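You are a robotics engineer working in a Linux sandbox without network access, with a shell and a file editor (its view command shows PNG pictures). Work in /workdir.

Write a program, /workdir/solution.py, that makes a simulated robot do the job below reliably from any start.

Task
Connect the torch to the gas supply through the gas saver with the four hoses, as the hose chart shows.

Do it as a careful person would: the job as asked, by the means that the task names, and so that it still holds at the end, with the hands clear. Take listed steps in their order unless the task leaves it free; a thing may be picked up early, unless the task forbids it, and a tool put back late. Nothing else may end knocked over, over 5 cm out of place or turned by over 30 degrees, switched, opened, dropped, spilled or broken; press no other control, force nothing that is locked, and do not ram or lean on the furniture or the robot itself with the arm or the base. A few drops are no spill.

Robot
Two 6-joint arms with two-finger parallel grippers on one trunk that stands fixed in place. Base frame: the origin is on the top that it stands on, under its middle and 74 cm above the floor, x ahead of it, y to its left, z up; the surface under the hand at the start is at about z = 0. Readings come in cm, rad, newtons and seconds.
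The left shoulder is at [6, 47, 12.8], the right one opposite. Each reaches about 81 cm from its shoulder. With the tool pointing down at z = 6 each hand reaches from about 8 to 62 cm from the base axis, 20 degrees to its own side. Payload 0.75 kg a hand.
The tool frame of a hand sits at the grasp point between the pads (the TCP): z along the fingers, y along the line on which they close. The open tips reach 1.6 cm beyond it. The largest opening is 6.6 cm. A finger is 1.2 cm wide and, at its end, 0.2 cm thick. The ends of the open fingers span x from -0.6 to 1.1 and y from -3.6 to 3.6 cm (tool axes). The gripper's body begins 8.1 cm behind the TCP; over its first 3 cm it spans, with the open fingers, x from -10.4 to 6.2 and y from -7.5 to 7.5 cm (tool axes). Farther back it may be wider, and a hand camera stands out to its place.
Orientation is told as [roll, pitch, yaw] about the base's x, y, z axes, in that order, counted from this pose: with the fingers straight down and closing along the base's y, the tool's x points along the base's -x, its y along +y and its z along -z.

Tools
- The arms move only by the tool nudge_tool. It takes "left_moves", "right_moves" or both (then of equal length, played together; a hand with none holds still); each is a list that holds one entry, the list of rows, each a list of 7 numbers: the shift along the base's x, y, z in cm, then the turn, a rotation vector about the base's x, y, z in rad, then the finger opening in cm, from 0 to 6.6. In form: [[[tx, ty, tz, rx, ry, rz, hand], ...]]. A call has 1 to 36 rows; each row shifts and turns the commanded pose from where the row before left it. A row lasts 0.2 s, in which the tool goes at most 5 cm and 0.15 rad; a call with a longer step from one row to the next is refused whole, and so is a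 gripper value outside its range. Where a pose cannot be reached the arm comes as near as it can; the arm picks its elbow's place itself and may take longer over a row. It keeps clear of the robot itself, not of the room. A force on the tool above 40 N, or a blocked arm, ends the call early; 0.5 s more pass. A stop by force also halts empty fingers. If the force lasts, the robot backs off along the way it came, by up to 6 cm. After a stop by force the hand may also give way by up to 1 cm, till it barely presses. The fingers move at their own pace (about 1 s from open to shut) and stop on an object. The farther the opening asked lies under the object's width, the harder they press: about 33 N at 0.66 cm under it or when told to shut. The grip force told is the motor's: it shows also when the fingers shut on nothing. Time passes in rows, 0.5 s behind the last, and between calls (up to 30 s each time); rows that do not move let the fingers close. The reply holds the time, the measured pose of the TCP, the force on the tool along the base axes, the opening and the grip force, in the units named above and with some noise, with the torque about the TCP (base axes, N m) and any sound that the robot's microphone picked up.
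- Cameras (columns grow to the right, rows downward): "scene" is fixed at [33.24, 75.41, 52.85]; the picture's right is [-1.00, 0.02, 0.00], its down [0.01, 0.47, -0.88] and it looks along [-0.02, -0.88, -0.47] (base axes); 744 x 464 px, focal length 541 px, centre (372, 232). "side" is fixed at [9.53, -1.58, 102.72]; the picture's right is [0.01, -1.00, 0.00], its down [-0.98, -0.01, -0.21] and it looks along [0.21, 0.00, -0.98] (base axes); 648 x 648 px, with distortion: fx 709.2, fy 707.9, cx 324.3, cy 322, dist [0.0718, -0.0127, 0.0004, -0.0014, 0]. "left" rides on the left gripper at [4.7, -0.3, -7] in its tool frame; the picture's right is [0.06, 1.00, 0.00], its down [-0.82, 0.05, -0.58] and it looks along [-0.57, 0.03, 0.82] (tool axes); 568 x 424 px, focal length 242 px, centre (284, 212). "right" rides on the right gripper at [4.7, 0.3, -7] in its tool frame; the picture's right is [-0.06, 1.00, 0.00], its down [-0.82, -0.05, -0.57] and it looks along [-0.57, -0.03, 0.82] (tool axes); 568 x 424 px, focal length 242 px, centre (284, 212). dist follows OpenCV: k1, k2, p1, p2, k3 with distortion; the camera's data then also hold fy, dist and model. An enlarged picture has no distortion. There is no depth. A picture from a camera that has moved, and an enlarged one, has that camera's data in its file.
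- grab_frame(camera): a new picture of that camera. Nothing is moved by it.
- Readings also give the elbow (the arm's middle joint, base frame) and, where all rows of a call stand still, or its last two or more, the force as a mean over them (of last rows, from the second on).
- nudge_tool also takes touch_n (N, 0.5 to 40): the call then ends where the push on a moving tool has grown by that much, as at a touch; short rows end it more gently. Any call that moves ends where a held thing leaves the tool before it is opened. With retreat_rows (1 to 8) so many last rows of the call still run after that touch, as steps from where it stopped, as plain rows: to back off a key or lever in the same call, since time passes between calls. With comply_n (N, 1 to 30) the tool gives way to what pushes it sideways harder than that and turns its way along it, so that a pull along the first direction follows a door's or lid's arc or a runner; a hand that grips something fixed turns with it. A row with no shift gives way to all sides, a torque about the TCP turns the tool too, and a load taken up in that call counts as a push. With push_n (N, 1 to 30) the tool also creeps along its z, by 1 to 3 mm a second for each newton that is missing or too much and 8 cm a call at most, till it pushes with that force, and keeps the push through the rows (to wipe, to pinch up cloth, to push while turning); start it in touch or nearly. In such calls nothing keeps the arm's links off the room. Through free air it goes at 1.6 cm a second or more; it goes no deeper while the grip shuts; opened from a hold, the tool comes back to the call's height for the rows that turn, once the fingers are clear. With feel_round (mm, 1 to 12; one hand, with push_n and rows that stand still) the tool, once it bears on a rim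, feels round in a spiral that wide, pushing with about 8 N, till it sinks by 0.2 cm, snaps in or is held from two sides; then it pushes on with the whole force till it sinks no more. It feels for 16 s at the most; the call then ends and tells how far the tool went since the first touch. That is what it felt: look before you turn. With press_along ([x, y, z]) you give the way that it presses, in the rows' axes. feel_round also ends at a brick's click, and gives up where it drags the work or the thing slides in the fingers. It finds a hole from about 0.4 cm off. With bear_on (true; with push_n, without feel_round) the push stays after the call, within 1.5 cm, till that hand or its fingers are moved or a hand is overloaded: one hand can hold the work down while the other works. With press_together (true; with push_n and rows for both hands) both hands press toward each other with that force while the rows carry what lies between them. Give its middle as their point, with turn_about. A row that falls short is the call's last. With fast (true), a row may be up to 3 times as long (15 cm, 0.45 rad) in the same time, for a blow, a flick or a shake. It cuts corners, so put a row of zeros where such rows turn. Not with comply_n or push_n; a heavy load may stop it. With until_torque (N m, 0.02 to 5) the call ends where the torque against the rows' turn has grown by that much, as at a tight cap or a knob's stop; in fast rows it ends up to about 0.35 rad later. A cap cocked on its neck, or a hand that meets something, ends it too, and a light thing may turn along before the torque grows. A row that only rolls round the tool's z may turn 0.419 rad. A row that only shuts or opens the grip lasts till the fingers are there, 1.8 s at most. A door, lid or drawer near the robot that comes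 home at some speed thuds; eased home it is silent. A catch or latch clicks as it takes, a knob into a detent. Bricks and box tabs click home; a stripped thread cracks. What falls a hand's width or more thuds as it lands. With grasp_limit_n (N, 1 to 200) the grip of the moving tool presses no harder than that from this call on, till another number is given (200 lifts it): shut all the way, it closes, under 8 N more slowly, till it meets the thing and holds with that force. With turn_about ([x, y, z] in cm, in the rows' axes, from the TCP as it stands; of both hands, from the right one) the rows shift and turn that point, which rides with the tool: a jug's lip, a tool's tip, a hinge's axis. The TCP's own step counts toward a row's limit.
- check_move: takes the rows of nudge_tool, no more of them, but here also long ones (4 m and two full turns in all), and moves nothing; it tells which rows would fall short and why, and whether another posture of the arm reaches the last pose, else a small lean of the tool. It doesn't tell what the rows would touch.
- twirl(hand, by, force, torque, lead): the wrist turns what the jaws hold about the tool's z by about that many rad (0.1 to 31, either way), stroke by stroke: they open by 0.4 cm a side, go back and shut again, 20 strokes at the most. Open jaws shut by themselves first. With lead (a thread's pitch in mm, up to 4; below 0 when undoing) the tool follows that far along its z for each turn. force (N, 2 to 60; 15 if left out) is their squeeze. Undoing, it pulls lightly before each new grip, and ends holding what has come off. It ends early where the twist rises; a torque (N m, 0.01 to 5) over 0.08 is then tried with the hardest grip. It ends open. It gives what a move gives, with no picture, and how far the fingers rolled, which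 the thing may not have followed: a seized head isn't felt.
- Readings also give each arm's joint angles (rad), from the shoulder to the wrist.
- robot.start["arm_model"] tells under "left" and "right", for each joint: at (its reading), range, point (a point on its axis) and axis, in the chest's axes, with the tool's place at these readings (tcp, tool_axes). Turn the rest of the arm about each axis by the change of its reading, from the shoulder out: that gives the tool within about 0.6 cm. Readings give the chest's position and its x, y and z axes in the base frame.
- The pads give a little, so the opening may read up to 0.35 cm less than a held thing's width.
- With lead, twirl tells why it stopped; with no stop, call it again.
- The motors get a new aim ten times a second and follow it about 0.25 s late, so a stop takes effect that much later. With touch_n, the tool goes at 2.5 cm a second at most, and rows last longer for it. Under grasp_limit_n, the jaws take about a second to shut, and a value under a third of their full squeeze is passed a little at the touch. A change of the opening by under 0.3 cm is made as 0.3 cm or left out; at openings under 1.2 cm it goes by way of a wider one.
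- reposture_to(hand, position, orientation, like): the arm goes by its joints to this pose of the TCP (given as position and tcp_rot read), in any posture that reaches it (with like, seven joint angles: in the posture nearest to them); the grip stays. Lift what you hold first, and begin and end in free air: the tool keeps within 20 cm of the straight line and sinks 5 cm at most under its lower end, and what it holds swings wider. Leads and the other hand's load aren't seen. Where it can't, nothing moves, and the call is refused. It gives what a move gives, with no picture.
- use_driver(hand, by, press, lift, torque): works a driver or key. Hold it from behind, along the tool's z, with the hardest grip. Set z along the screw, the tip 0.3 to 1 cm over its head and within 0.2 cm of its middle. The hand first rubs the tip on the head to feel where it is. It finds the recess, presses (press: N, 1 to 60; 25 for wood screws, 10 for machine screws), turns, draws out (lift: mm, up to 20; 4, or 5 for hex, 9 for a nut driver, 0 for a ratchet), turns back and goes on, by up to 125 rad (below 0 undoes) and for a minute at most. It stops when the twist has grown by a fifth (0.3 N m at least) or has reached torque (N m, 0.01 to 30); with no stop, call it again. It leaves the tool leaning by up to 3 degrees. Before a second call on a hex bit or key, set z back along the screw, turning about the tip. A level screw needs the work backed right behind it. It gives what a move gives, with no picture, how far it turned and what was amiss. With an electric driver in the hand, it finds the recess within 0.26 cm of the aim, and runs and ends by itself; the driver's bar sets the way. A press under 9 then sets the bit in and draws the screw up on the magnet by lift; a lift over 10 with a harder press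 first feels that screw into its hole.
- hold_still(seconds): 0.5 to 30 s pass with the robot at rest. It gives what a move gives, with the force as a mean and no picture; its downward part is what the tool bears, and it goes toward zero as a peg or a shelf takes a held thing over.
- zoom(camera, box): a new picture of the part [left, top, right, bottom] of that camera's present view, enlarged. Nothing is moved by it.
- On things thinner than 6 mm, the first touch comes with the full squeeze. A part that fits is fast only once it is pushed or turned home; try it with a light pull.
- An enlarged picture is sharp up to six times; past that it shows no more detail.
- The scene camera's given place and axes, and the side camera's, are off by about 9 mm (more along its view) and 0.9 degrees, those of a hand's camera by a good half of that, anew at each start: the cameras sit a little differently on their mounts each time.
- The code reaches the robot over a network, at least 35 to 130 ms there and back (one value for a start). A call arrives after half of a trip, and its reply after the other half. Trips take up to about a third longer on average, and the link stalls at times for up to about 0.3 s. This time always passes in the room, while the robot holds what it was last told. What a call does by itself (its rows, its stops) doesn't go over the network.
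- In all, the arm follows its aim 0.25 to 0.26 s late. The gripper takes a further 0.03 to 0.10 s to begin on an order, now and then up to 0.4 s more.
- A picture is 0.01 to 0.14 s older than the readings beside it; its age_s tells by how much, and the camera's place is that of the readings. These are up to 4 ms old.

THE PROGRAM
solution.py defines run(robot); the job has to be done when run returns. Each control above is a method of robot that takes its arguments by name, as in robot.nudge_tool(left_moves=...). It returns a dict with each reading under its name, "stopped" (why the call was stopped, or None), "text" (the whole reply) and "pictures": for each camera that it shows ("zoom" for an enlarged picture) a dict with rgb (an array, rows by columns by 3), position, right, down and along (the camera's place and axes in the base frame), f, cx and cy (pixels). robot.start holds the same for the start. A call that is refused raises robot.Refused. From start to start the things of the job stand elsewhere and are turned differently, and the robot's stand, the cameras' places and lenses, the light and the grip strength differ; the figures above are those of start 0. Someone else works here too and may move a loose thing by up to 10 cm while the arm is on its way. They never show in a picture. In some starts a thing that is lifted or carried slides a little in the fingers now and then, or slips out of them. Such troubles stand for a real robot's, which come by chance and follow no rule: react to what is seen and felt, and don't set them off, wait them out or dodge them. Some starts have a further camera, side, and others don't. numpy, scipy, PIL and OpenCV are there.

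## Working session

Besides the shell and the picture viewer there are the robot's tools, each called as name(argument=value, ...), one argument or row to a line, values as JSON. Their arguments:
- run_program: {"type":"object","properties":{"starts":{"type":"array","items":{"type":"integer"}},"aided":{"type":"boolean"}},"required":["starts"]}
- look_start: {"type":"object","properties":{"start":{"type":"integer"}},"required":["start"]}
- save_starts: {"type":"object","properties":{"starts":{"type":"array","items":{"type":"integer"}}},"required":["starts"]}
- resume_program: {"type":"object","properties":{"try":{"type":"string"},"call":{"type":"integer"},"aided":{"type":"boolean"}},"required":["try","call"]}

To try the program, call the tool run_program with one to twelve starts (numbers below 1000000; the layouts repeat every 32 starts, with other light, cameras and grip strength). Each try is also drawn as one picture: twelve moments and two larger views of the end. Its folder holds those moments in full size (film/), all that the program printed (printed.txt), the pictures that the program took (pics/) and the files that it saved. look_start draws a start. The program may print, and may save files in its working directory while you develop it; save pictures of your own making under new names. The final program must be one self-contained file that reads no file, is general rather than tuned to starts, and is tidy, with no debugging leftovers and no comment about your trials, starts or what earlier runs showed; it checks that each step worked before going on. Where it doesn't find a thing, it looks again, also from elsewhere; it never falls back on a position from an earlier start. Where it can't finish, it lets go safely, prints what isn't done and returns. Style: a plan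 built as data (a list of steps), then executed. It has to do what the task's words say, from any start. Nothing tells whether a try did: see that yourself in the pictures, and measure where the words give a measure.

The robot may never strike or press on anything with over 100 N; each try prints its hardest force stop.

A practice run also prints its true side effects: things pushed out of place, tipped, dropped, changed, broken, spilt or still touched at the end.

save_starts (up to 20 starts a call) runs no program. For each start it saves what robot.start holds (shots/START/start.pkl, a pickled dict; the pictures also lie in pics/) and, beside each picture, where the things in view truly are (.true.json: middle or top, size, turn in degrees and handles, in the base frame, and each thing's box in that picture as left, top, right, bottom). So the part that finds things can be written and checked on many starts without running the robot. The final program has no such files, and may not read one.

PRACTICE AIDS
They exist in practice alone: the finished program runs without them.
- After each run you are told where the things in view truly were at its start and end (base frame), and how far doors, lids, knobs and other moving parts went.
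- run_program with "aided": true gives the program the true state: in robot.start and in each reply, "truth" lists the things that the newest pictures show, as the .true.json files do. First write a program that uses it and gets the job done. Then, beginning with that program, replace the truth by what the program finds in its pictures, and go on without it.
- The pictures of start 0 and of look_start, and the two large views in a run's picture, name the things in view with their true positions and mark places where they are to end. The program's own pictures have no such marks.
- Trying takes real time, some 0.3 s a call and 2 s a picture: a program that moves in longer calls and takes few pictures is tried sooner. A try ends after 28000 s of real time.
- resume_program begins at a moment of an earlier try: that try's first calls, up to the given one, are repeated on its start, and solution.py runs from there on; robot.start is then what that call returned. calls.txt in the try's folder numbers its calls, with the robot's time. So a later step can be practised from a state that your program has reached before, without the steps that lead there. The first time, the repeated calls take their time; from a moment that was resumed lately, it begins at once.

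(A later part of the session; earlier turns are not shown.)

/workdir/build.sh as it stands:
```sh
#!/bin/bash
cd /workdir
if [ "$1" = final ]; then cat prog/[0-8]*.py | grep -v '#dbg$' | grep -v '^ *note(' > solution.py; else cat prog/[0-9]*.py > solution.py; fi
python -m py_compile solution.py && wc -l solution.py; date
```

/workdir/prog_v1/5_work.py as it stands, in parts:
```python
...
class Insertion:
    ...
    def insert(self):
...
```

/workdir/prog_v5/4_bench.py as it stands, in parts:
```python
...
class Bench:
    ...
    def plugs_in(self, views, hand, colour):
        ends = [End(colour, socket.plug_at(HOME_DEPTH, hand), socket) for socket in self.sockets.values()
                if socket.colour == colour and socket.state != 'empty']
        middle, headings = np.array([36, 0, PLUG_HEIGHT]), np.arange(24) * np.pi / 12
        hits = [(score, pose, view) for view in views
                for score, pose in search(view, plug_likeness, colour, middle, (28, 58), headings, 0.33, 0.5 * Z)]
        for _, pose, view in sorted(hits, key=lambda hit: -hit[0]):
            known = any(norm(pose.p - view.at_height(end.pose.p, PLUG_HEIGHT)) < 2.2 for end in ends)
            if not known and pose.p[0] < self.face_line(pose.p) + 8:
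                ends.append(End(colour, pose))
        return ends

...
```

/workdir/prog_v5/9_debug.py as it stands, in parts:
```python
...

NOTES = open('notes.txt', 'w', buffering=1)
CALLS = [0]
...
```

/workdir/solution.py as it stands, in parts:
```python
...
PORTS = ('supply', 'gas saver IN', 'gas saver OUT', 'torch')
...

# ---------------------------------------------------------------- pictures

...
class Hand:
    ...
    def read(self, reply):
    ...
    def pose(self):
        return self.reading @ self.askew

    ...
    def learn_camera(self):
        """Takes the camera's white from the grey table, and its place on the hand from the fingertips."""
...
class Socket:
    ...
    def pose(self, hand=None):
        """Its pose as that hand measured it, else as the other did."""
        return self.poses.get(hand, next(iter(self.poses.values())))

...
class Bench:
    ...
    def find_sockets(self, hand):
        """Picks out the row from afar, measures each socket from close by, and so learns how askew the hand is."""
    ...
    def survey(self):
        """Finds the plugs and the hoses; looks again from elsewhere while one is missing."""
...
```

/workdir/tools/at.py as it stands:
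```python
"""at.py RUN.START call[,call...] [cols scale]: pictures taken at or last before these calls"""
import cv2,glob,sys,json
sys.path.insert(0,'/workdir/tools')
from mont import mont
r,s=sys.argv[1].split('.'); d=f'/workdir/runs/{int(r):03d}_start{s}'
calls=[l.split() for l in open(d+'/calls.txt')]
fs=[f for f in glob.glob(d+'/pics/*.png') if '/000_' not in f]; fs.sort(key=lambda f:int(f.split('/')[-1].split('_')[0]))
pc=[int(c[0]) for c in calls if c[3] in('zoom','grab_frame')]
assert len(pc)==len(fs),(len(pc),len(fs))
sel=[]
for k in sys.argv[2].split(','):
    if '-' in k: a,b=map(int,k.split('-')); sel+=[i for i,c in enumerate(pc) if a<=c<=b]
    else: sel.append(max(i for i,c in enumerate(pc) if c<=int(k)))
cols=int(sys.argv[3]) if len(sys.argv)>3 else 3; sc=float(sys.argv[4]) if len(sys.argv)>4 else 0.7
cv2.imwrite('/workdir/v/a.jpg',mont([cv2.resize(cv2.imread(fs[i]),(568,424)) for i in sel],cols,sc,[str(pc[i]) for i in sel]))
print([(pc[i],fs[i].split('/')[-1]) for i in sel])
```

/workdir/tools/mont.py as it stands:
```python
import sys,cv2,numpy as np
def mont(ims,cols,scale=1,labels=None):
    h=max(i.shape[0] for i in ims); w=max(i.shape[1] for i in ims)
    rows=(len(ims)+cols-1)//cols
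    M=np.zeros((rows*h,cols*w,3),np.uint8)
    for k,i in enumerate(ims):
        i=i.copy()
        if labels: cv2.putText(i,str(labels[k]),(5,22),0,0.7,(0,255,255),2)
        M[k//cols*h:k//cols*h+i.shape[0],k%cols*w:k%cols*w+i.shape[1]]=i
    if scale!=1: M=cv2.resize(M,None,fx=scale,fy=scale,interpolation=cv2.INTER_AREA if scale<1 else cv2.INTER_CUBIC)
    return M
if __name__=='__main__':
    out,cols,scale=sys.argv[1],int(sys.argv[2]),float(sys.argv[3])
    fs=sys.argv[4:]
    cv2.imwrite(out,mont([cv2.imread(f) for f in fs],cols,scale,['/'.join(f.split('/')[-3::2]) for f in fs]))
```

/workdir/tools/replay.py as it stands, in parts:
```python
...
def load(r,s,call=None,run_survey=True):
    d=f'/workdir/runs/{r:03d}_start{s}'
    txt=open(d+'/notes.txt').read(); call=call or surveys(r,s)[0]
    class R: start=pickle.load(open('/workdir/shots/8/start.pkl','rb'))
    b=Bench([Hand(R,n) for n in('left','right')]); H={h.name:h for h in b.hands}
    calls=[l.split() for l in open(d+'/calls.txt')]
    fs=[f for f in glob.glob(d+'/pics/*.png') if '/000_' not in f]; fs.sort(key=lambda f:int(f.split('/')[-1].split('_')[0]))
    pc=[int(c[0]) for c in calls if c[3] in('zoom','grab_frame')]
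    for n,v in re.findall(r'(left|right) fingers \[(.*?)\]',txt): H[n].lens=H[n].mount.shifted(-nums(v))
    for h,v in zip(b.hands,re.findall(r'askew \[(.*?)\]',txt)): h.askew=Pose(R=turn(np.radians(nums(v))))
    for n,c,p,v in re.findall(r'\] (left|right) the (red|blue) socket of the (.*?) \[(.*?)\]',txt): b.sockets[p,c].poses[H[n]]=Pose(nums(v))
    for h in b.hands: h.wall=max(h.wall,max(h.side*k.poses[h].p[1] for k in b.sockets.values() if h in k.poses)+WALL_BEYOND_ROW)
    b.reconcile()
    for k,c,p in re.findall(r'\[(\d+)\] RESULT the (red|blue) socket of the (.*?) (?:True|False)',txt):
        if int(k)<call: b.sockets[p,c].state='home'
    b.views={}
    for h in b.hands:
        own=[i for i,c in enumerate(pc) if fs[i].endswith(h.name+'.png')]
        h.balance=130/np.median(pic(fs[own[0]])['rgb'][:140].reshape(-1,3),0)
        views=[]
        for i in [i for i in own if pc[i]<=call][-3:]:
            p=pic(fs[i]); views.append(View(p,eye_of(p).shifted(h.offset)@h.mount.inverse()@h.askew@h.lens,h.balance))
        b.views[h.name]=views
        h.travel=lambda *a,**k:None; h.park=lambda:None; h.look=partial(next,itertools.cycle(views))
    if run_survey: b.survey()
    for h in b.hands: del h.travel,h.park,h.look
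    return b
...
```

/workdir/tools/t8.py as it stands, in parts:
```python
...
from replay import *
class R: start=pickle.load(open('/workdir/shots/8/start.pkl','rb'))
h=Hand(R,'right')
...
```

run_program(
  starts=[156492,159341,162186,165025,167874,170731,173588,176419,179271,182133],
)

```text
start 156492: the program ran to its end; ended at 957 s after 660 calls; force stops 0; side effects: none; picture: runs/037_start156492/film.png
truly, at the start (base frame, cm): blue hose middle [20.8, 18.6, 0.6]; blue hose plug middle [36.1, 28.1, 0.9], turned -107.0 degrees; blue hose plug middle [28.9, 1.0, 1.0], turned -116.0 degrees; red hose middle [30.4, 9.6, 0.9]; red hose plug middle [40.3, 15.5, 0.9], turned -95.0 degrees; red hose plug middle [39.0, 1.0, 0.9], turned -95.0 degrees; blue hose middle [24.9, -6.7, 0.6]; blue hose plug middle [38.1, 5.1, 0.9], turned -96.0 degrees; blue hose plug middle [36.4, -21.7, 1.0], turned -102.0 degrees; red hose middle [34.9, -22.2, 0.5]; red hose plug middle [46.5, -20.4, 0.9], turned -119.0 degrees; red hose plug middle [39.4, -33.0, 0.9], turned -120.0 degrees; hose chart middle [62.1, -3.5, 14.8], turned -89.0 degrees
truly, at the end (base frame, cm): blue hose middle [30.0, 16.2, 2.3]; blue hose plug middle [42.3, 29.5, 4.5], turned -90.0 degrees; blue hose plug middle [42.3, 3.0, 4.5], turned -90.0 degrees; red hose middle [33.1, 16.8, 3.9]; red hose plug middle [42.3, 23.5, 4.5], turned -90.0 degrees; red hose plug middle [42.3, 9.0, 4.5], turned -90.0 degrees; blue hose middle [30.0, -19.8, 2.2]; blue hose plug middle [42.3, -7.0, 4.5], turned -90.0 degrees; blue hose plug middle [42.2, -32.5, 4.5], turned -90.0 degrees; red hose middle [33.1, -20.2, 3.6]; red hose plug middle [42.2, -13.0, 4.5], turned -89.0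 degrees; red hose plug middle [42.3, -27.5, 4.5], turned -90.0 degrees; scrap tray middle [28.0, 49.0, 1.5], turned -90.0 degrees; brown diaphragm middle [36.0, 60.0, 0.9], turned -90.0 degrees; new diaphragm middle [19.0, 60.0, 0.9], turned -90.0 degrees
Could not yet plug a hose into the red socket of the gas saver OUT: its plug had to be drawn clear first.
Could not yet plug a hose into the blue socket of the gas saver OUT: its plug had to be drawn clear first.
Could not yet plug a hose into the red socket of the torch: its plug had to be drawn clear first.
The four hoses are connected and all plugs are latched.

start 159341: the program ran to its end; ended at 804 s after 559 calls; force stops 0; side effects: none; picture: runs/037_start159341/film.png
truly, at the start (base frame, cm): blue hose middle [25.2, 11.5, 0.5]; blue hose plug middle [39.3, 23.1, 0.9], turned -97.0 degrees; blue hose plug middle [36.0, -3.2, 0.9], turned -97.0 degrees; red hose middle [36.2, 3.5, 1.7]; red hose plug middle [46.1, 9.2, 0.9], turned -98.0 degrees; red hose plug middle [44.2, -5.1, 0.9], turned -98.0 degrees; blue hose middle [23.2, -22.9, 0.5]; blue hose plug middle [37.4, -12.1, 0.9], turned -98.0 degrees; blue hose plug middle [33.7, -37.4, 0.9], turned -98.0 degrees; red hose middle [34.3, -20.4, 0.5]; red hose plug middle [45.7, -17.7, 0.9], turned -115.0 degrees; red hose plug middle [39.7, -30.9, 0.9], turned -115.0 degrees; hose chart middle [64.7, -5.3, 14.8], turned -94.0 degrees
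truly, at the end (base frame, cm): blue hose middle [35.0, 11.2, 2.3]; blue hose plug middle [47.3, 24.5, 4.5], turned -90.0 degrees; blue hose plug middle [47.3, -2.0, 4.5], turned -89.0 degrees; red hose middle [38.1, 11.7, 4.9]; red hose plug middle [47.3, 18.5, 4.5], turned -90.0 degrees; red hose plug middle [47.3, 4.0, 4.5], turned -91.0 degrees; blue hose middle [35.0, -24.7, 2.3]; blue hose plug middle [47.2, -12.0, 4.5], turned -90.0 degrees; blue hose plug middle [47.3, -37.5, 4.5], turned -90.0 degrees; red hose middle [38.1, -25.2, 3.7]; red hose plug middle [47.3, -18.0, 4.5], turned -90.0 degrees; red hose plug middle [47.3, -32.5, 4.5], turned -90.0 degrees; scrap tray middle [33.0, 44.0, 1.5], turned -90.0 degrees; new diaphragm middle [24.0, 55.0, 0.9], turned -90.0 degrees; brown diaphragm middle [41.0, 55.0, 0.9], turned -90.0 degrees
Could not yet plug a hose into the red socket of the gas saver IN: its plug had to be drawn clear first.
The four hoses are connected and all plugs are latched.

start 162186: the program ran to its end; ended at 761 s after 528 calls; force stops 0; side effects: none; picture: runs/037_start162186/film.png
truly, at the start (base frame, cm): blue hose middle [26.5, 20.6, 0.5]; blue hose plug middle [39.2, 33.7, 0.9], turned -91.0 degrees; blue hose plug middle [38.8, 7.2, 0.9], turned -91.0 degrees; red hose middle [32.2, 18.3, 0.5]; red hose plug middle [37.9, 28.6, 0.9], turned -67.0 degrees; red hose plug middle [43.6, 15.2, 0.9], turned -67.0 degrees; blue hose middle [22.7, -14.5, 0.5]; blue hose plug middle [34.7, -1.2, 0.9], turned -88.0 degrees; blue hose plug middle [35.7, -26.7, 0.9], turned -88.0 degrees; red hose middle [31.5, -17.2, 0.5]; red hose plug middle [37.7, -7.2, 0.9], turned -70.0 degrees; red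 hose plug middle [42.7, -20.9, 0.9], turned -70.0 degrees; hose chart middle [65.1, 7.5, 14.8], turned -95.0 degrees
truly, at the end (base frame, cm): blue hose middle [35.0, 21.3, 2.3]; blue hose plug middle [47.3, 34.5, 4.5], turned -90.0 degrees; blue hose plug middle [47.3, 8.1, 4.5], turned -91.0 degrees; red hose middle [38.0, 21.3, 3.7]; red hose plug middle [47.3, 28.5, 4.5], turned -90.0 degrees; red hose plug middle [47.3, 14.0, 4.5], turned -90.0 degrees; blue hose middle [35.0, -14.8, 2.3]; blue hose plug middle [47.3, -2.0, 4.5], turned -89.0 degrees; blue hose plug middle [47.3, -27.5, 4.5], turned -90.0 degrees; red hose middle [38.1, -15.2, 3.7]; red hose plug middle [47.3, -8.0, 4.5], turned -90.0 degrees; red hose plug middle [47.3, -22.5, 4.5], turned -90.0 degrees; scrap tray middle [33.0, 54.0, 1.5], turned -90.0 degrees
The four hoses are connected and all plugs are latched.

start 165025: the program ran to its end; ended at 870 s after 585 calls; force stops 0; side effects: none; picture: runs/037_start165025/film.png
truly, at the start (base frame, cm): blue hose middle [28.5, 18.5, 0.5]; blue hose plug middle [43.1, 29.6, 0.9], turned -99.0 degrees; blue hose plug middle [38.8, 3.4, 0.9], turned -99.0 degrees; red hose middle [25.7, 9.9, 0.9]; red hose plug middle [37.1, 11.2, 0.9], turned -123.0 degrees; red hose plug middle [29.8, -1.3, 0.9], turned -123.0 degrees; blue hose middle [24.1, -19.7, 0.5]; blue hose plug middle [37.2, -7.5, 0.9], turned -93.0 degrees; blue hose plug middle [36.0, -33.0, 0.9], turned -93.0 degrees; red hose middle [24.8, -19.9, 0.5]; red hose plug middle [33.4, -11.9, 0.9], turned -85.0 degrees; red hose plug middle [34.6, -26.4, 0.9], turned -85.0 degrees; hose chart middle [65.8, 3.2, 14.8], turned -87.0 degrees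; scrap tray middle [33.0, 49.0, 1.5], turned -90.0 degrees
truly, at the end (base frame, cm): blue hose middle [35.0, 16.4, 2.3]; blue hose plug middle [47.3, 29.5, 4.5], turned -90.0 degrees; blue hose plug middle [47.3, 3.0, 4.5], turned -91.0 degrees; red hose middle [38.0, 16.4, 3.7]; red hose plug middle [47.2, 23.5, 4.5], turned -91.0 degrees; red hose plug middle [47.2, 9.0, 4.5], turned -91.0 degrees; blue hose middle [35.0, -19.8, 2.3]; blue hose plug middle [47.3, -7.0, 4.5], turned -89.0 degrees; blue hose plug middle [47.3, -32.5, 4.5], turned -90.0 degrees; red hose middle [38.1, -20.3, 3.6]; red hose plug middle [47.3, -13.0, 4.5], turned -90.0 degrees; red hose plug middle [47.3, -27.5, 4.5], turned -89.0 degrees; scrap tray middle [33.0, 49.0, 1.5], turned -90.0 degrees; brown diaphragm middle [41.0, 60.0, 0.9], turned -90.0 degrees
Could not yet check the plug in the red socket of the supply: the plug has come loose.
The four hoses are connected and all plugs are latched.

start 167874: the program ran to its end; ended at 912 s after 644 calls; force stops 0; side effects: none; picture: runs/037_start167874/film.png
truly, at the start (base frame, cm): blue hose middle [22.6, 16.0, 0.5]; blue hose plug middle [35.9, 28.5, 0.9], turned -94.0 degrees; blue hose plug middle [34.2, 2.0, 0.9], turned -93.0 degrees; red hose middle [20.1, 15.6, 1.1]; red hose plug middle [26.9, 24.7, 0.9], turned -73.0 degrees; red hose plug middle [30.5, 14.2, 0.9], turned -57.0 degrees; blue hose middle [17.3, -22.3, 0.7]; blue hose plug middle [28.0, -7.5, 0.9], turned -78.0 degrees; blue hose plug middle [31.3, -32.7, 0.9], turned -80.0 degrees; red hose middle [20.2, -12.2, 0.5]; red hose plug middle [28.6, -4.2, 0.9], turned -84.0 degrees; red hose plug middle [30.3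, -17.9, 0.9], turned -81.0 degrees; hose chart middle [55.2, -2.1, 14.8], turned -92.0 degrees
truly, at the end (base frame, cm): blue hose middle [25.0, 16.2, 2.3]; blue hose plug middle [37.3, 29.5, 4.5], turned -90.0 degrees; blue hose plug middle [37.2, 3.0, 4.5], turned -91.0 degrees; red hose middle [28.0, 16.4, 3.9]; red hose plug middle [37.3, 23.5, 4.5], turned -90.0 degrees; red hose plug middle [37.3, 9.0, 4.5], turned -91.0 degrees; blue hose middle [25.0, -19.8, 2.3]; blue hose plug middle [37.3, -7.0, 4.5], turned -89.0 degrees; blue hose plug middle [37.3, -32.5, 4.5], turned -90.0 degrees; red hose middle [28.2, -20.2, 3.0]; red hose plug middle [37.2, -13.0, 4.4], turned -90.0 degrees; red hose plug middle [37.3, -27.5, 4.5], turned -90.0 degrees; scrap tray middle [23.0, 49.0, 1.5], turned -90.0 degrees; hose chart middle [55.2, -2.1, 14.8], turned -92.0 degrees
Could not yet plug a hose into the blue socket of the supply: the blue hose lies too near the sockets there.
Could not yet plug a hose into the blue socket of the supply: its plug had to be drawn clear first.
Could not yet plug a hose into the blue socket of the gas saver OUT: the right hand did not get to its place.
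Could not yet plug a hose into the blue socket of the gas saver OUT: its plug had to be drawn clear first.
The four hoses are connected and all plugs are latched.

start 170731: the program ran to its end; ended at 878 s after 613 calls; force stops 0; side effects: none; picture: runs/037_start170731/film.png
truly, at the start (base frame, cm): blue hose middle [25.4, 18.4, 0.5]; blue hose plug middle [39.5, 29.9, 0.9], turned -97.0 degrees; blue hose plug middle [36.2, 3.6, 0.9], turned -97.0 degrees; red hose middle [31.1, 15.2, 0.5]; red hose plug middle [40.2, 22.7, 0.9], turned -89.0 degrees; red hose plug middle [40.6, 8.2, 0.9], turned -89.0 degrees; blue hose middle [26.2, -17.9, 0.5]; blue hose plug middle [39.0, -5.5, 0.9], turned -92.0 degrees; blue hose plug middle [38.5, -31.0, 0.9], turned -92.0 degrees; red hose middle [23.1, -13.9, 0.9]; red hose plug middle [28.8, -3.4, 0.9], turned -66.0 degrees; red hose plug middle [34.6, -17.5, 0.9], turned -70.0 degrees; hose chart middle [62.1, -2.4, 14.8], turned -88.0 degrees
truly, at the end (base frame, cm): blue hose middle [30.0, 16.3, 2.3]; blue hose plug middle [42.3, 29.5, 4.5], turned -90.0 degrees; blue hose plug middle [42.3, 3.0, 4.5], turned -90.0 degrees; red hose middle [33.1, 16.3, 3.6]; red hose plug middle [42.3, 23.5, 4.5], turned -91.0 degrees; red hose plug middle [42.3, 9.0, 4.5], turned -90.0 degrees; blue hose middle [30.0, -19.8, 2.3]; blue hose plug middle [42.3, -7.0, 4.5], turned -89.0 degrees; blue hose plug middle [42.3, -32.5, 4.5], turned -90.0 degrees; red hose middle [33.0, -20.3, 3.7]; red hose plug middle [42.3, -13.0, 4.5], turned -90.0 degrees; red hose plug middle [42.3, -27.5, 4.5], turned -90.0 degrees; scrap tray middle [28.0, 49.0, 1.5], turned -90.0 degrees
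Could not yet plug a hose into the red socket of the supply: its plug had to be drawn clear first.
Could not yet plug a hose into the blue socket of the supply: its plug had to be drawn clear first.
The four hoses are connected and all plugs are latched.

start 173588: the program ran to its end; ended at 792 s after 547 calls; force stops 0; side effects: none; picture: runs/037_start173588/film.png
truly, at the start (base frame, cm): blue hose middle [19.4, 10.7, 0.5]; blue hose plug middle [32.4, 23.4, 0.9], turned -92.0 degrees; blue hose plug middle [31.4, -3.1, 0.9], turned -92.0 degrees; red hose middle [24.5, 10.1, 0.5]; red hose plug middle [33.9, 17.1, 0.9], turned -92.0 degrees; red hose plug middle [33.6, 2.6, 0.9], turned -91.0 degrees; blue hose middle [20.5, -28.5, 0.5]; blue hose plug middle [28.6, -12.6, 0.9], turned -72.0 degrees; blue hose plug middle [36.3, -36.9, 0.9], turned -72.0 degrees; red hose middle [29.2, -22.2, 0.5]; red hose plug middle [39.4, -16.3, 0.9], turned -98.0 degrees; red hose plug middle [37.5, -30.6, 0.9], turned -98.0 degrees; hose chart middle [61.3, -6.6, 14.8], turned -93.0 degrees
truly, at the end (base frame, cm): blue hose middle [30.1, 11.2, 2.3]; blue hose plug middle [42.3, 24.5, 4.5], turned -91.0 degrees; blue hose plug middle [42.3, -2.0, 4.5], turned -89.0 degrees; red hose middle [33.1, 11.3, 3.6]; red hose plug middle [42.3, 18.6, 4.5], turned -91.0 degrees; red hose plug middle [42.2, 4.0, 4.5], turned -90.0 degrees; blue hose middle [30.0, -24.8, 2.3]; blue hose plug middle [42.3, -12.0, 4.5], turned -89.0 degrees; blue hose plug middle [42.3, -37.5, 4.5], turned -90.0 degrees; red hose middle [33.0, -25.1, 3.8]; red hose plug middle [42.3, -18.0, 4.5], turned -90.0 degrees; red hose plug middle [42.3, -32.5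, 4.5], turned -89.0 degrees; scrap tray middle [28.0, 44.0, 1.5], turned -90.0 degrees; brown diaphragm middle [36.0, 55.0, 0.9], turned -90.0 degrees; new diaphragm middle [19.0, 55.0, 0.9], turned -90.0 degrees; hose chart middle [61.3, -6.6, 14.8], turned -93.0 degrees
The four hoses are connected and all plugs are latched.

start 176419: the program ran to its end; ended at 892 s after 613 calls; force stops 0; side effects: none; picture: runs/037_start176419/film.png
truly, at the start (base frame, cm): blue hose middle [20.3, 10.5, 0.7]; blue hose plug middle [30.4, 26.2, 0.9], turned -76.0 degrees; blue hose plug middle [34.8, -0.2, 0.9], turned -78.0 degrees; red hose middle [30.3, 19.4, 0.5]; red hose plug middle [40.0, 27.5, 0.9], turned -94.0 degrees; red hose plug middle [39.0, 13.0, 0.9], turned -94.0 degrees; blue hose middle [27.3, -4.5, 0.5]; blue hose plug middle [42.4, 5.1, 0.9], turned -103.0 degrees; blue hose plug middle [36.6, -19.7, 0.9], turned -103.0 degrees; red hose middle [38.6, -25.6, 0.5]; red hose plug middle [49.9, -20.3, 0.9], turned -108.0 degrees; red hose plug middle [45.5, -34.1, 0.9], turned -108.0 degrees; hose chart middle [65.8, -0.3, 14.8], turned -93.0 degrees
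truly, at the end (base frame, cm): blue hose middle [35.0, 16.3, 2.3]; blue hose plug middle [47.3, 29.5, 4.5], turned -90.0 degrees; blue hose plug middle [47.3, 3.1, 4.5], turned -91.0 degrees; red hose middle [38.2, 14.9, 3.8]; red hose plug middle [47.3, 23.5, 4.5], turned -90.0 degrees; red hose plug middle [47.3, 9.0, 4.5], turned -90.0 degrees; blue hose middle [35.5, -17.6, 2.6]; blue hose plug middle [47.3, -7.0, 4.5], turned -90.0 degrees; blue hose plug middle [47.3, -32.5, 4.5], turned -90.0 degrees; red hose middle [38.2, -21.7, 3.6]; red hose plug middle [47.3, -13.0, 4.5], turned -90.0 degrees; red hose plug middle [47.3, -27.5, 4.5], turned -90.0 degrees; scrap tray middle [33.0, 49.0, 1.5], turned -90.0 degrees; brown diaphragm middle [41.0, 60.0, 0.9], turned -90.0 degrees
Could not yet plug a hose into the blue socket of the gas saver OUT: its plug had to be drawn clear first.
Could not yet plug a hose into the red socket of the gas saver OUT: its plug had to be drawn clear first.
Could not yet plug a hose into the blue socket of the gas saver OUT: its plug had to be drawn clear first.
The four hoses are connected and all plugs are latched.

start 179271: the program ran to its end; ended at 883 s after 590 calls; force stops 0; side effects: none; picture: runs/037_start179271/film.png
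truly, at the start (base frame, cm): blue hose middle [23.4, 18.1, 0.5]; blue hose plug middle [36.8, 30.5, 0.9], turned -94.0 degrees; blue hose plug middle [35.0, 4.0, 0.9], turned -94.0 degrees; red hose middle [28.9, 13.6, 0.5]; red hose plug middle [35.4, 23.4, 0.9], turned -71.0 degrees; red hose plug middle [40.0, 9.6, 0.9], turned -71.0 degrees; blue hose middle [21.5, -17.9, 0.5]; blue hose plug middle [34.5, -5.0, 0.9], turned -89.0 degrees; blue hose plug middle [33.4, -31.3, 0.9], turned -93.0 degrees; red hose middle [37.8, -13.4, 0.5]; red hose plug middle [45.6, -4.7, 0.9], turned -79.0 degrees; red hose plug middle [48.2, -18.9, 0.9], turned -80.0 degrees; hose chart middle [65.8, -0.1, 14.8], turned -87.0 degrees; scrap tray middle [33.0, 49.0, 1.5], turned -90.0 degrees
truly, at the end (base frame, cm): blue hose middle [35.0, 16.3, 2.3]; blue hose plug middle [47.3, 29.5, 4.5], turned -90.0 degrees; blue hose plug middle [47.3, 3.1, 4.5], turned -91.0 degrees; red hose middle [38.0, 16.4, 3.6]; red hose plug middle [47.3, 23.5, 4.5], turned -90.0 degrees; red hose plug middle [47.3, 9.1, 4.5], turned -91.0 degrees; blue hose middle [35.1, -19.8, 2.3]; blue hose plug middle [47.3, -7.0, 4.5], turned -90.0 degrees; blue hose plug middle [47.3, -32.5, 4.5], turned -90.0 degrees; red hose middle [38.0, -20.2, 3.9]; red hose plug middle [47.3, -13.0, 4.5], turned -90.0 degrees; red hose plug middle [47.3, -27.5, 4.5], turned -90.0 degrees; scrap tray middle [33.0, 49.0, 1.5], turned -90.0 degrees; new diaphragm middle [24.0, 60.0, 0.9], turned -90.0 degrees; brown diaphragm middle [41.0, 60.0, 0.9], turned -90.0 degrees
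Could not yet plug a hose into the red socket of the torch: its plug had to be drawn clear first.
The four hoses are connected and all plugs are latched.

start 182133: the program ran to its end; ended at 807 s after 578 calls; force stops 0; side effects: none; picture: runs/037_start182133/film.png
truly, at the start (base frame, cm): blue hose middle [30.1, 23.3, 0.7]; blue hose plug middle [42.6, 35.2, 0.9], turned -93.0 degrees; blue hose plug middle [43.3, 10.9, 0.9], turned -90.0 degrees; red hose middle [36.4, 11.0, 0.5]; red hose plug middle [46.4, 16.7, 0.9], turned -101.0 degrees; red hose plug middle [44.7, 2.2, 0.9], turned -101.0 degrees; blue hose middle [25.8, -17.4, 0.5]; blue hose plug middle [37.1, -3.6, 0.9], turned -85.0 degrees; blue hose plug middle [39.4, -29.0, 0.9], turned -85.0 degrees; red hose middle [31.6, -18.5, 0.5]; red hose plug middle [39.9, -10.2, 0.9], turned -83.0 degrees; red hose plug middle [41.6, -24.6, 0.9], turned -83.0 degrees; hose chart middle [65.9, 6.6, 14.8], turned -90.0 degrees
truly, at the end (base frame, cm): blue hose middle [35.0, 21.3, 2.3]; blue hose plug middle [47.3, 34.5, 4.5], turned -90.0 degrees; blue hose plug middle [47.3, 8.1, 4.5], turned -91.0 degrees; red hose middle [38.1, 21.3, 3.6]; red hose plug middle [47.3, 28.5, 4.5], turned -90.0 degrees; red hose plug middle [47.3, 14.0, 4.5], turned -89.0 degrees; blue hose middle [35.1, -14.7, 2.3]; blue hose plug middle [47.3, -2.0, 4.5], turned -90.0 degrees; blue hose plug middle [47.3, -27.5, 4.5], turned -90.0 degrees; red hose middle [38.0, -15.3, 3.8]; red hose plug middle [47.3, -8.0, 4.5], turned -89.0 degrees; red hose plug middle [47.3, -22.5, 4.5], turned -90.0 degrees; scrap tray middle [33.0, 54.0, 1.5], turned -90.0 degrees
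Could not yet plug a hose into the red socket of the gas saver IN: its plug had to be drawn clear first.
The four hoses are connected and all plugs are latched.
```

```bash
cd /workdir && grep -n grab_frame runs/036_start139396/calls.txt | tail -20 | awk '{printf "%s ",$1}'; echo; python tools/at.py 36.139396 $(grep grab_frame runs/036_start139396/calls.txt | tail -18 | head -12 | awk '{printf "%s,",$1}' | sed 's/,$//') 4 0.65
```

```text
399:399 401:401 442:442 444:444 446:446 449:449 451:451 453:453 498:498 500:500 502:502 505:505 507:507 509:509 559:559 561:561 563:563 566:566 568:568 570:570 
[(442, '489_left.png'), (444, '491_left.png'), (446, '493_left.png'), (449, '497_right.png'), (451, '499_right.png'), (453, '501_right.png'), (498, '548_left.png'), (500, '550_left.png'), (502, '552_left.png'), (505, '555_right.png'), (507, '557_right.png'), (509, '559_right.png')]
```

View /workdir/v/a.jpg

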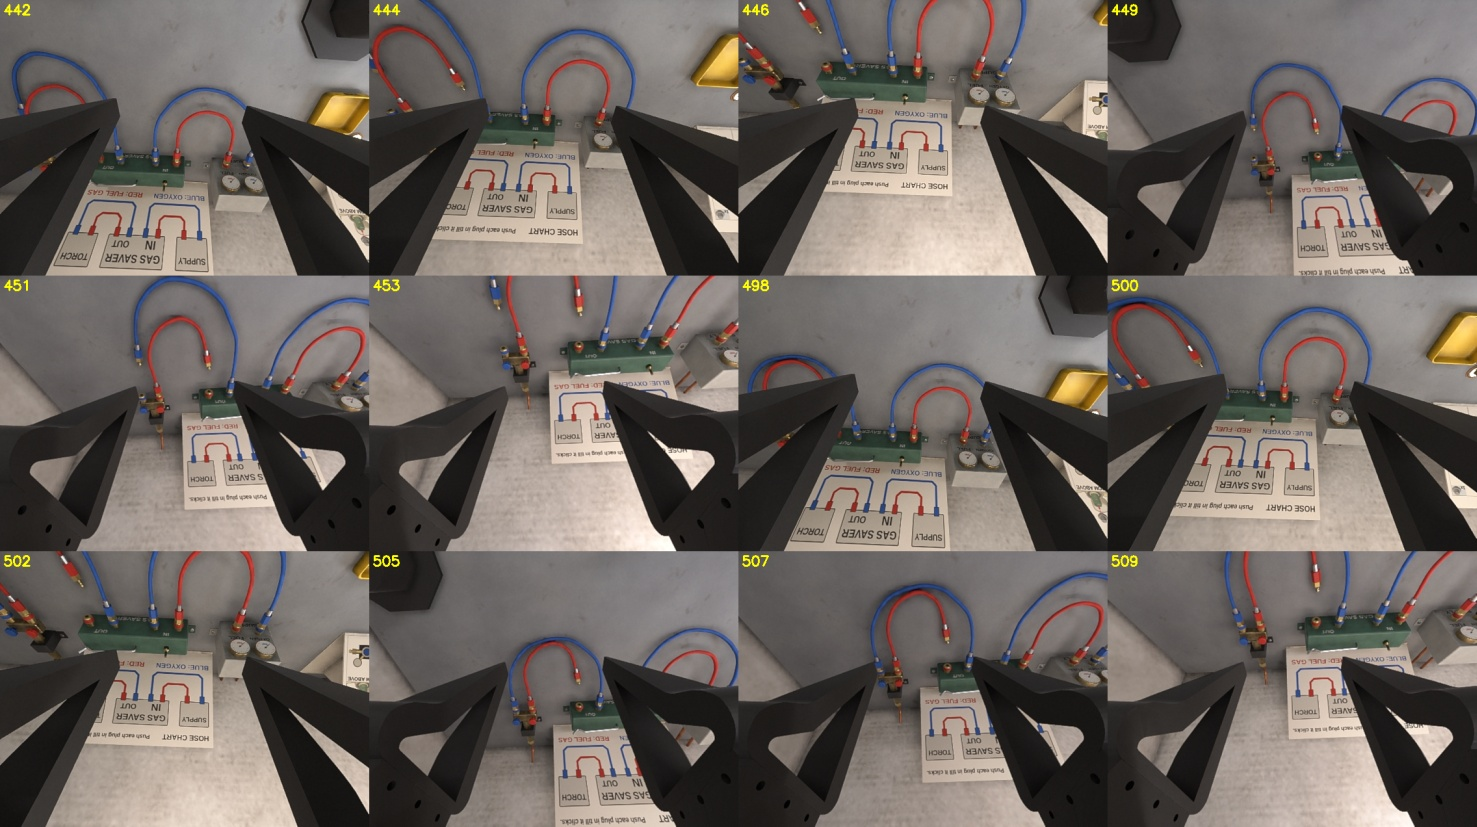

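```bash
cd /workdir && python tools/at.py 36.139396 559,561,563,566,568,570 3 0.85; tail -32 runs/036_start139396/calls.txt | awk '{printf "%s:%s ",$1,$4}'
```

```text
[(559, '611_left.png'), (561, '613_left.png'), (563, '615_left.png'), (566, '618_right.png'), (568, '620_right.png'), (570, '622_right.png')]
566:grab_frame 567:nudge_tool 568:grab_frame 569:nudge_tool 570:grab_frame 571:nudge_tool 572:nudge_tool 573:zoom 574:nudge_tool 575:nudge_tool 576:zoom 577:nudge_tool 578:nudge_tool 579:zoom 580:nudge_tool 581:nudge_tool 582:zoom 583:nudge_tool 584:nudge_tool 585:nudge_tool 586:zoom 587:nudge_tool 588:nudge_tool 589:zoom 590:nudge_tool 591:nudge_tool 592:zoom 593:nudge_tool 594:nudge_tool 595:zoom 596:nudge_tool 597:nudge_tool 
```

View /workdir/v/a.jpg

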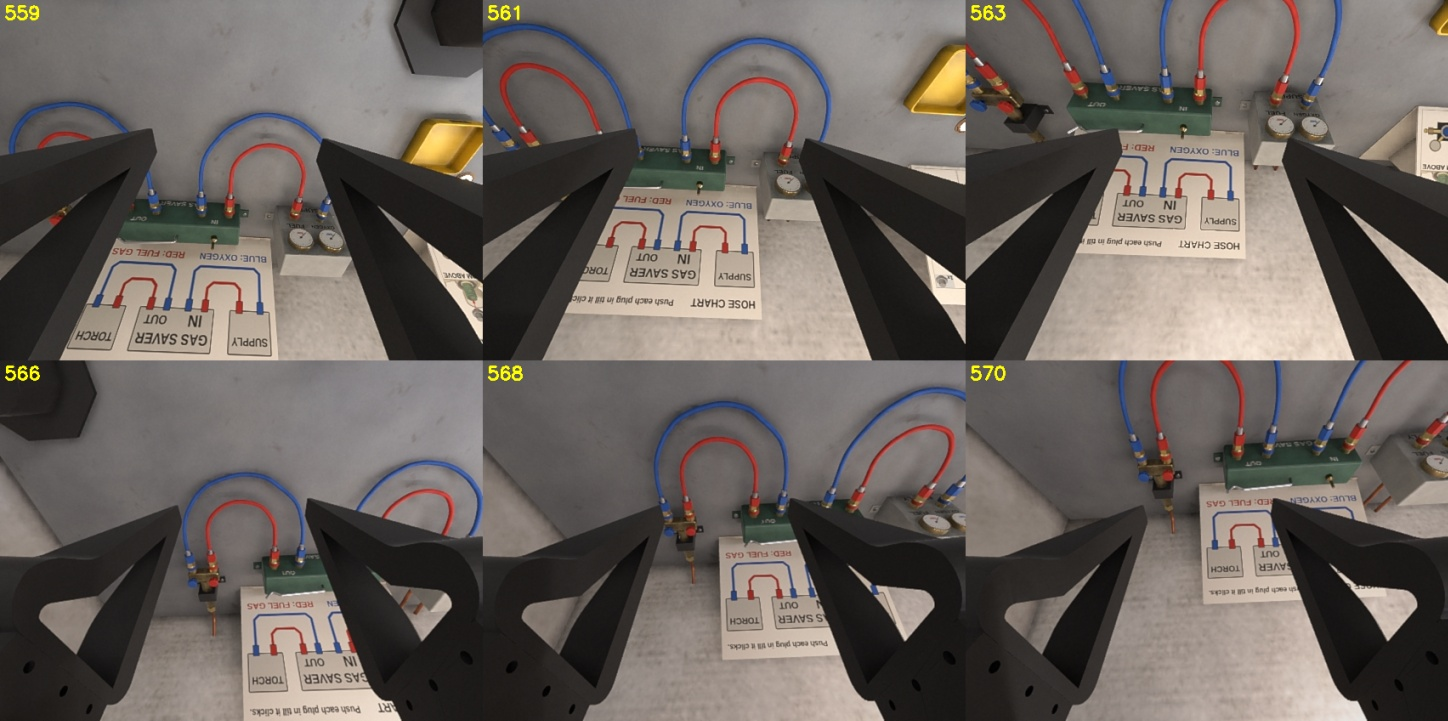

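```bash
cd /workdir && ./build.sh >/dev/null && cp solution.py /tmp/dbg_solution.py && cp final_v3.py solution.py && cat > tools/t10.py <<'E'
import sys,os,glob,json,pickle
os.chdir('/tmp'); sys.path.insert(0,'/tmp')
import dbg_solution as S
from dbg_solution import *
from PIL import Image
d='/workdir/runs/036_start139396'
calls=[l.split() for l in open(d+'/calls.txt')]
fs=[f for f in glob.glob(d+'/pics/*.png') if '/000_' not in f]; fs.sort(key=lambda f:int(f.split('/')[-1].split('_')[0]))
pc=[int(c[0]) for c in calls if c[3] in('zoom','grab_frame')]
def pic(f):
    p=json.load(open(f[:-4]+'.json')); p['rgb']=np.array(Image.open(f).convert('RGB')); return p
class R:
    start=pickle.load(open('/workdir/shots/8/start.pkl','rb')); k=0
    def nxt(s,name):
        f=fs[s.k]; s.k+=1; assert f.endswith(name+'.png'),(f,name)
        return {'pictures':{name:pic(f)},'text':''}
    def grab_frame(s,camera): return s.nxt(camera)
    def zoom(s,camera,box): return s.nxt('zoom')
r=R(); S.Hand.play=lambda self,*a,**k:True
b=Bench([Hand(r,n) for n in('left','right')])
for h in b.hands: h.learn_camera()
for h in b.hands: b.find_sockets(h)
for s in b.sockets.values(): s.state='home'
r.k=pc.index(559)
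orig=b.plugs_in
def spy(views,hand,colour):
    ends=orig(views,hand,colour)
    print(hand.name,colour,[(e.pose.p.round(1),round(np.degrees(e.pose.heading))) for e in ends if not e.socket])
    return ends
b.plugs_in=spy
b.survey()
print(open('notes.txt').read()[-1500:])
E
python tools/t10.py
```

```text
left red [(array([ 48.3, -26.5,   0.9]), -14)]
left blue []
right red [(array([ 47.8, -23.3,   0.9]), -13), (array([ 51.7, -23.4,   0.9]), 167)]
right blue []
 3.92] [-0.   2.5 -0.5]
[0]    socket fit 0.96
[0]    socket hits [0.98, 0.15, 0.12] [ 43.86 -24.2    3.71] [-0.   2.1 -0.4]
[0]    socket hits [0.99, 0.06] [ 44.04 -23.98   3.93] [-0.   2.  -0.6]
[0]    socket fit 0.95
[0]    socket hits [1.0] [44.1  -9.95  3.82] [-0.   1.2 -0.3]
[0]    socket hits [0.98] [44.19 -9.62  3.97] [-0.   1.7 -0.6]
[0]    socket fit 0.96
[0]    socket hits [0.99, 0.08] [44.29 -3.93  3.63] [ 0.  -0.3 -0.7]
[0]    socket hits [0.9] [44.26 -3.62  3.88] [-0.   1.1 -0.3]
[0]    socket fit 0.94
[0]    socket hits [1.0] [44.23  6.08  3.52] [ 0.   1.  -0.1]
[0]    socket hits [0.98] [44.21  6.42  3.76] [-0.   1.9 -0.2]
[0]    socket fit 0.97
[0]    socket hits [1.0] [44.5  12.19  3.31] [-0.   0.8  0.2]
[0]    socket hits [0.95] [44.42 12.5   3.45] [-0.   1.3  0.2]
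[0]    socket fit 0.94
[0] right the blue socket of the torch [ 44.02 -28.84   4.3 ] [ 0.   0.3 -1.1]
[0] right the red socket of the torch [ 44.19 -23.92   4.34] [ 0.  -0.1 -1.2]
[0] right the red socket of the gas saver OUT [44.31 -9.56  4.39] [ 0.  -0.  -1.1]
[0] right the blue socket of the gas saver OUT [44.37 -3.57  4.31] [ 0.  -0.6 -1.2]
[0] right the blue socket of the gas saver IN [44.37  6.45  4.15] [ 0. -0. -1.]
[0] right the red socket of the gas saver IN [44.59 12.4   3.85] [ 0.  -0.4 -1.3]
[0] askew [-1.88 -2.4   1.48]
[0]    hose blue 1.9 torch gas saver OUT 
[0]    hose red 2.3 supply gas saver IN 
[0]    hose red 2.6 torch gas saver OUT 
[0]    hose blue 3.0 gas saver IN supply 
```

```bash
cd /workdir && python - <<'E'
p='prog/4_bench.py'
s=open(p).read()
old='''                if socket.colour == colour and socket.state != 'empty']
        middle, headings'''
new='''                if socket.colour == colour and socket.state != 'empty']
        if len(ends) == len(PORTS):
            return ends
        middle, headings'''
assert s.count(old)==1
open(p,'w').write(s.replace(old,new))
E
./build.sh >/dev/null && cp solution.py /tmp/dbg_solution.py && python tools/t10.py | tail -5; ./build.sh final && cp solution.py final_v4.py && diff final_v3.py solution.py; awk 'length>120' solution.py; grep -c -E "note\(|#dbg|open\(|pickle|truth|trace_call" solution.py; python -c "
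lay=[4,1,2,8,13,19,22,25,29,0,12,17]
print([32*(7000+83*i)+l for i,l in enumerate(lay)])"
```

```text
[0]    hose blue 1.9 torch gas saver OUT 
[0]    hose red 2.3 supply gas saver IN 
[0]    hose red 2.6 torch gas saver OUT 
[0]    hose blue 3.0 gas saver IN supply 

1411 solution.py
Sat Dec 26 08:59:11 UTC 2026
906a907,908
>         if len(ends) == len(PORTS):
>             return ends
0
[224004, 226657, 229314, 231976, 234637, 237299, 239958, 242617, 245277, 247904, 250572, 253233]
```

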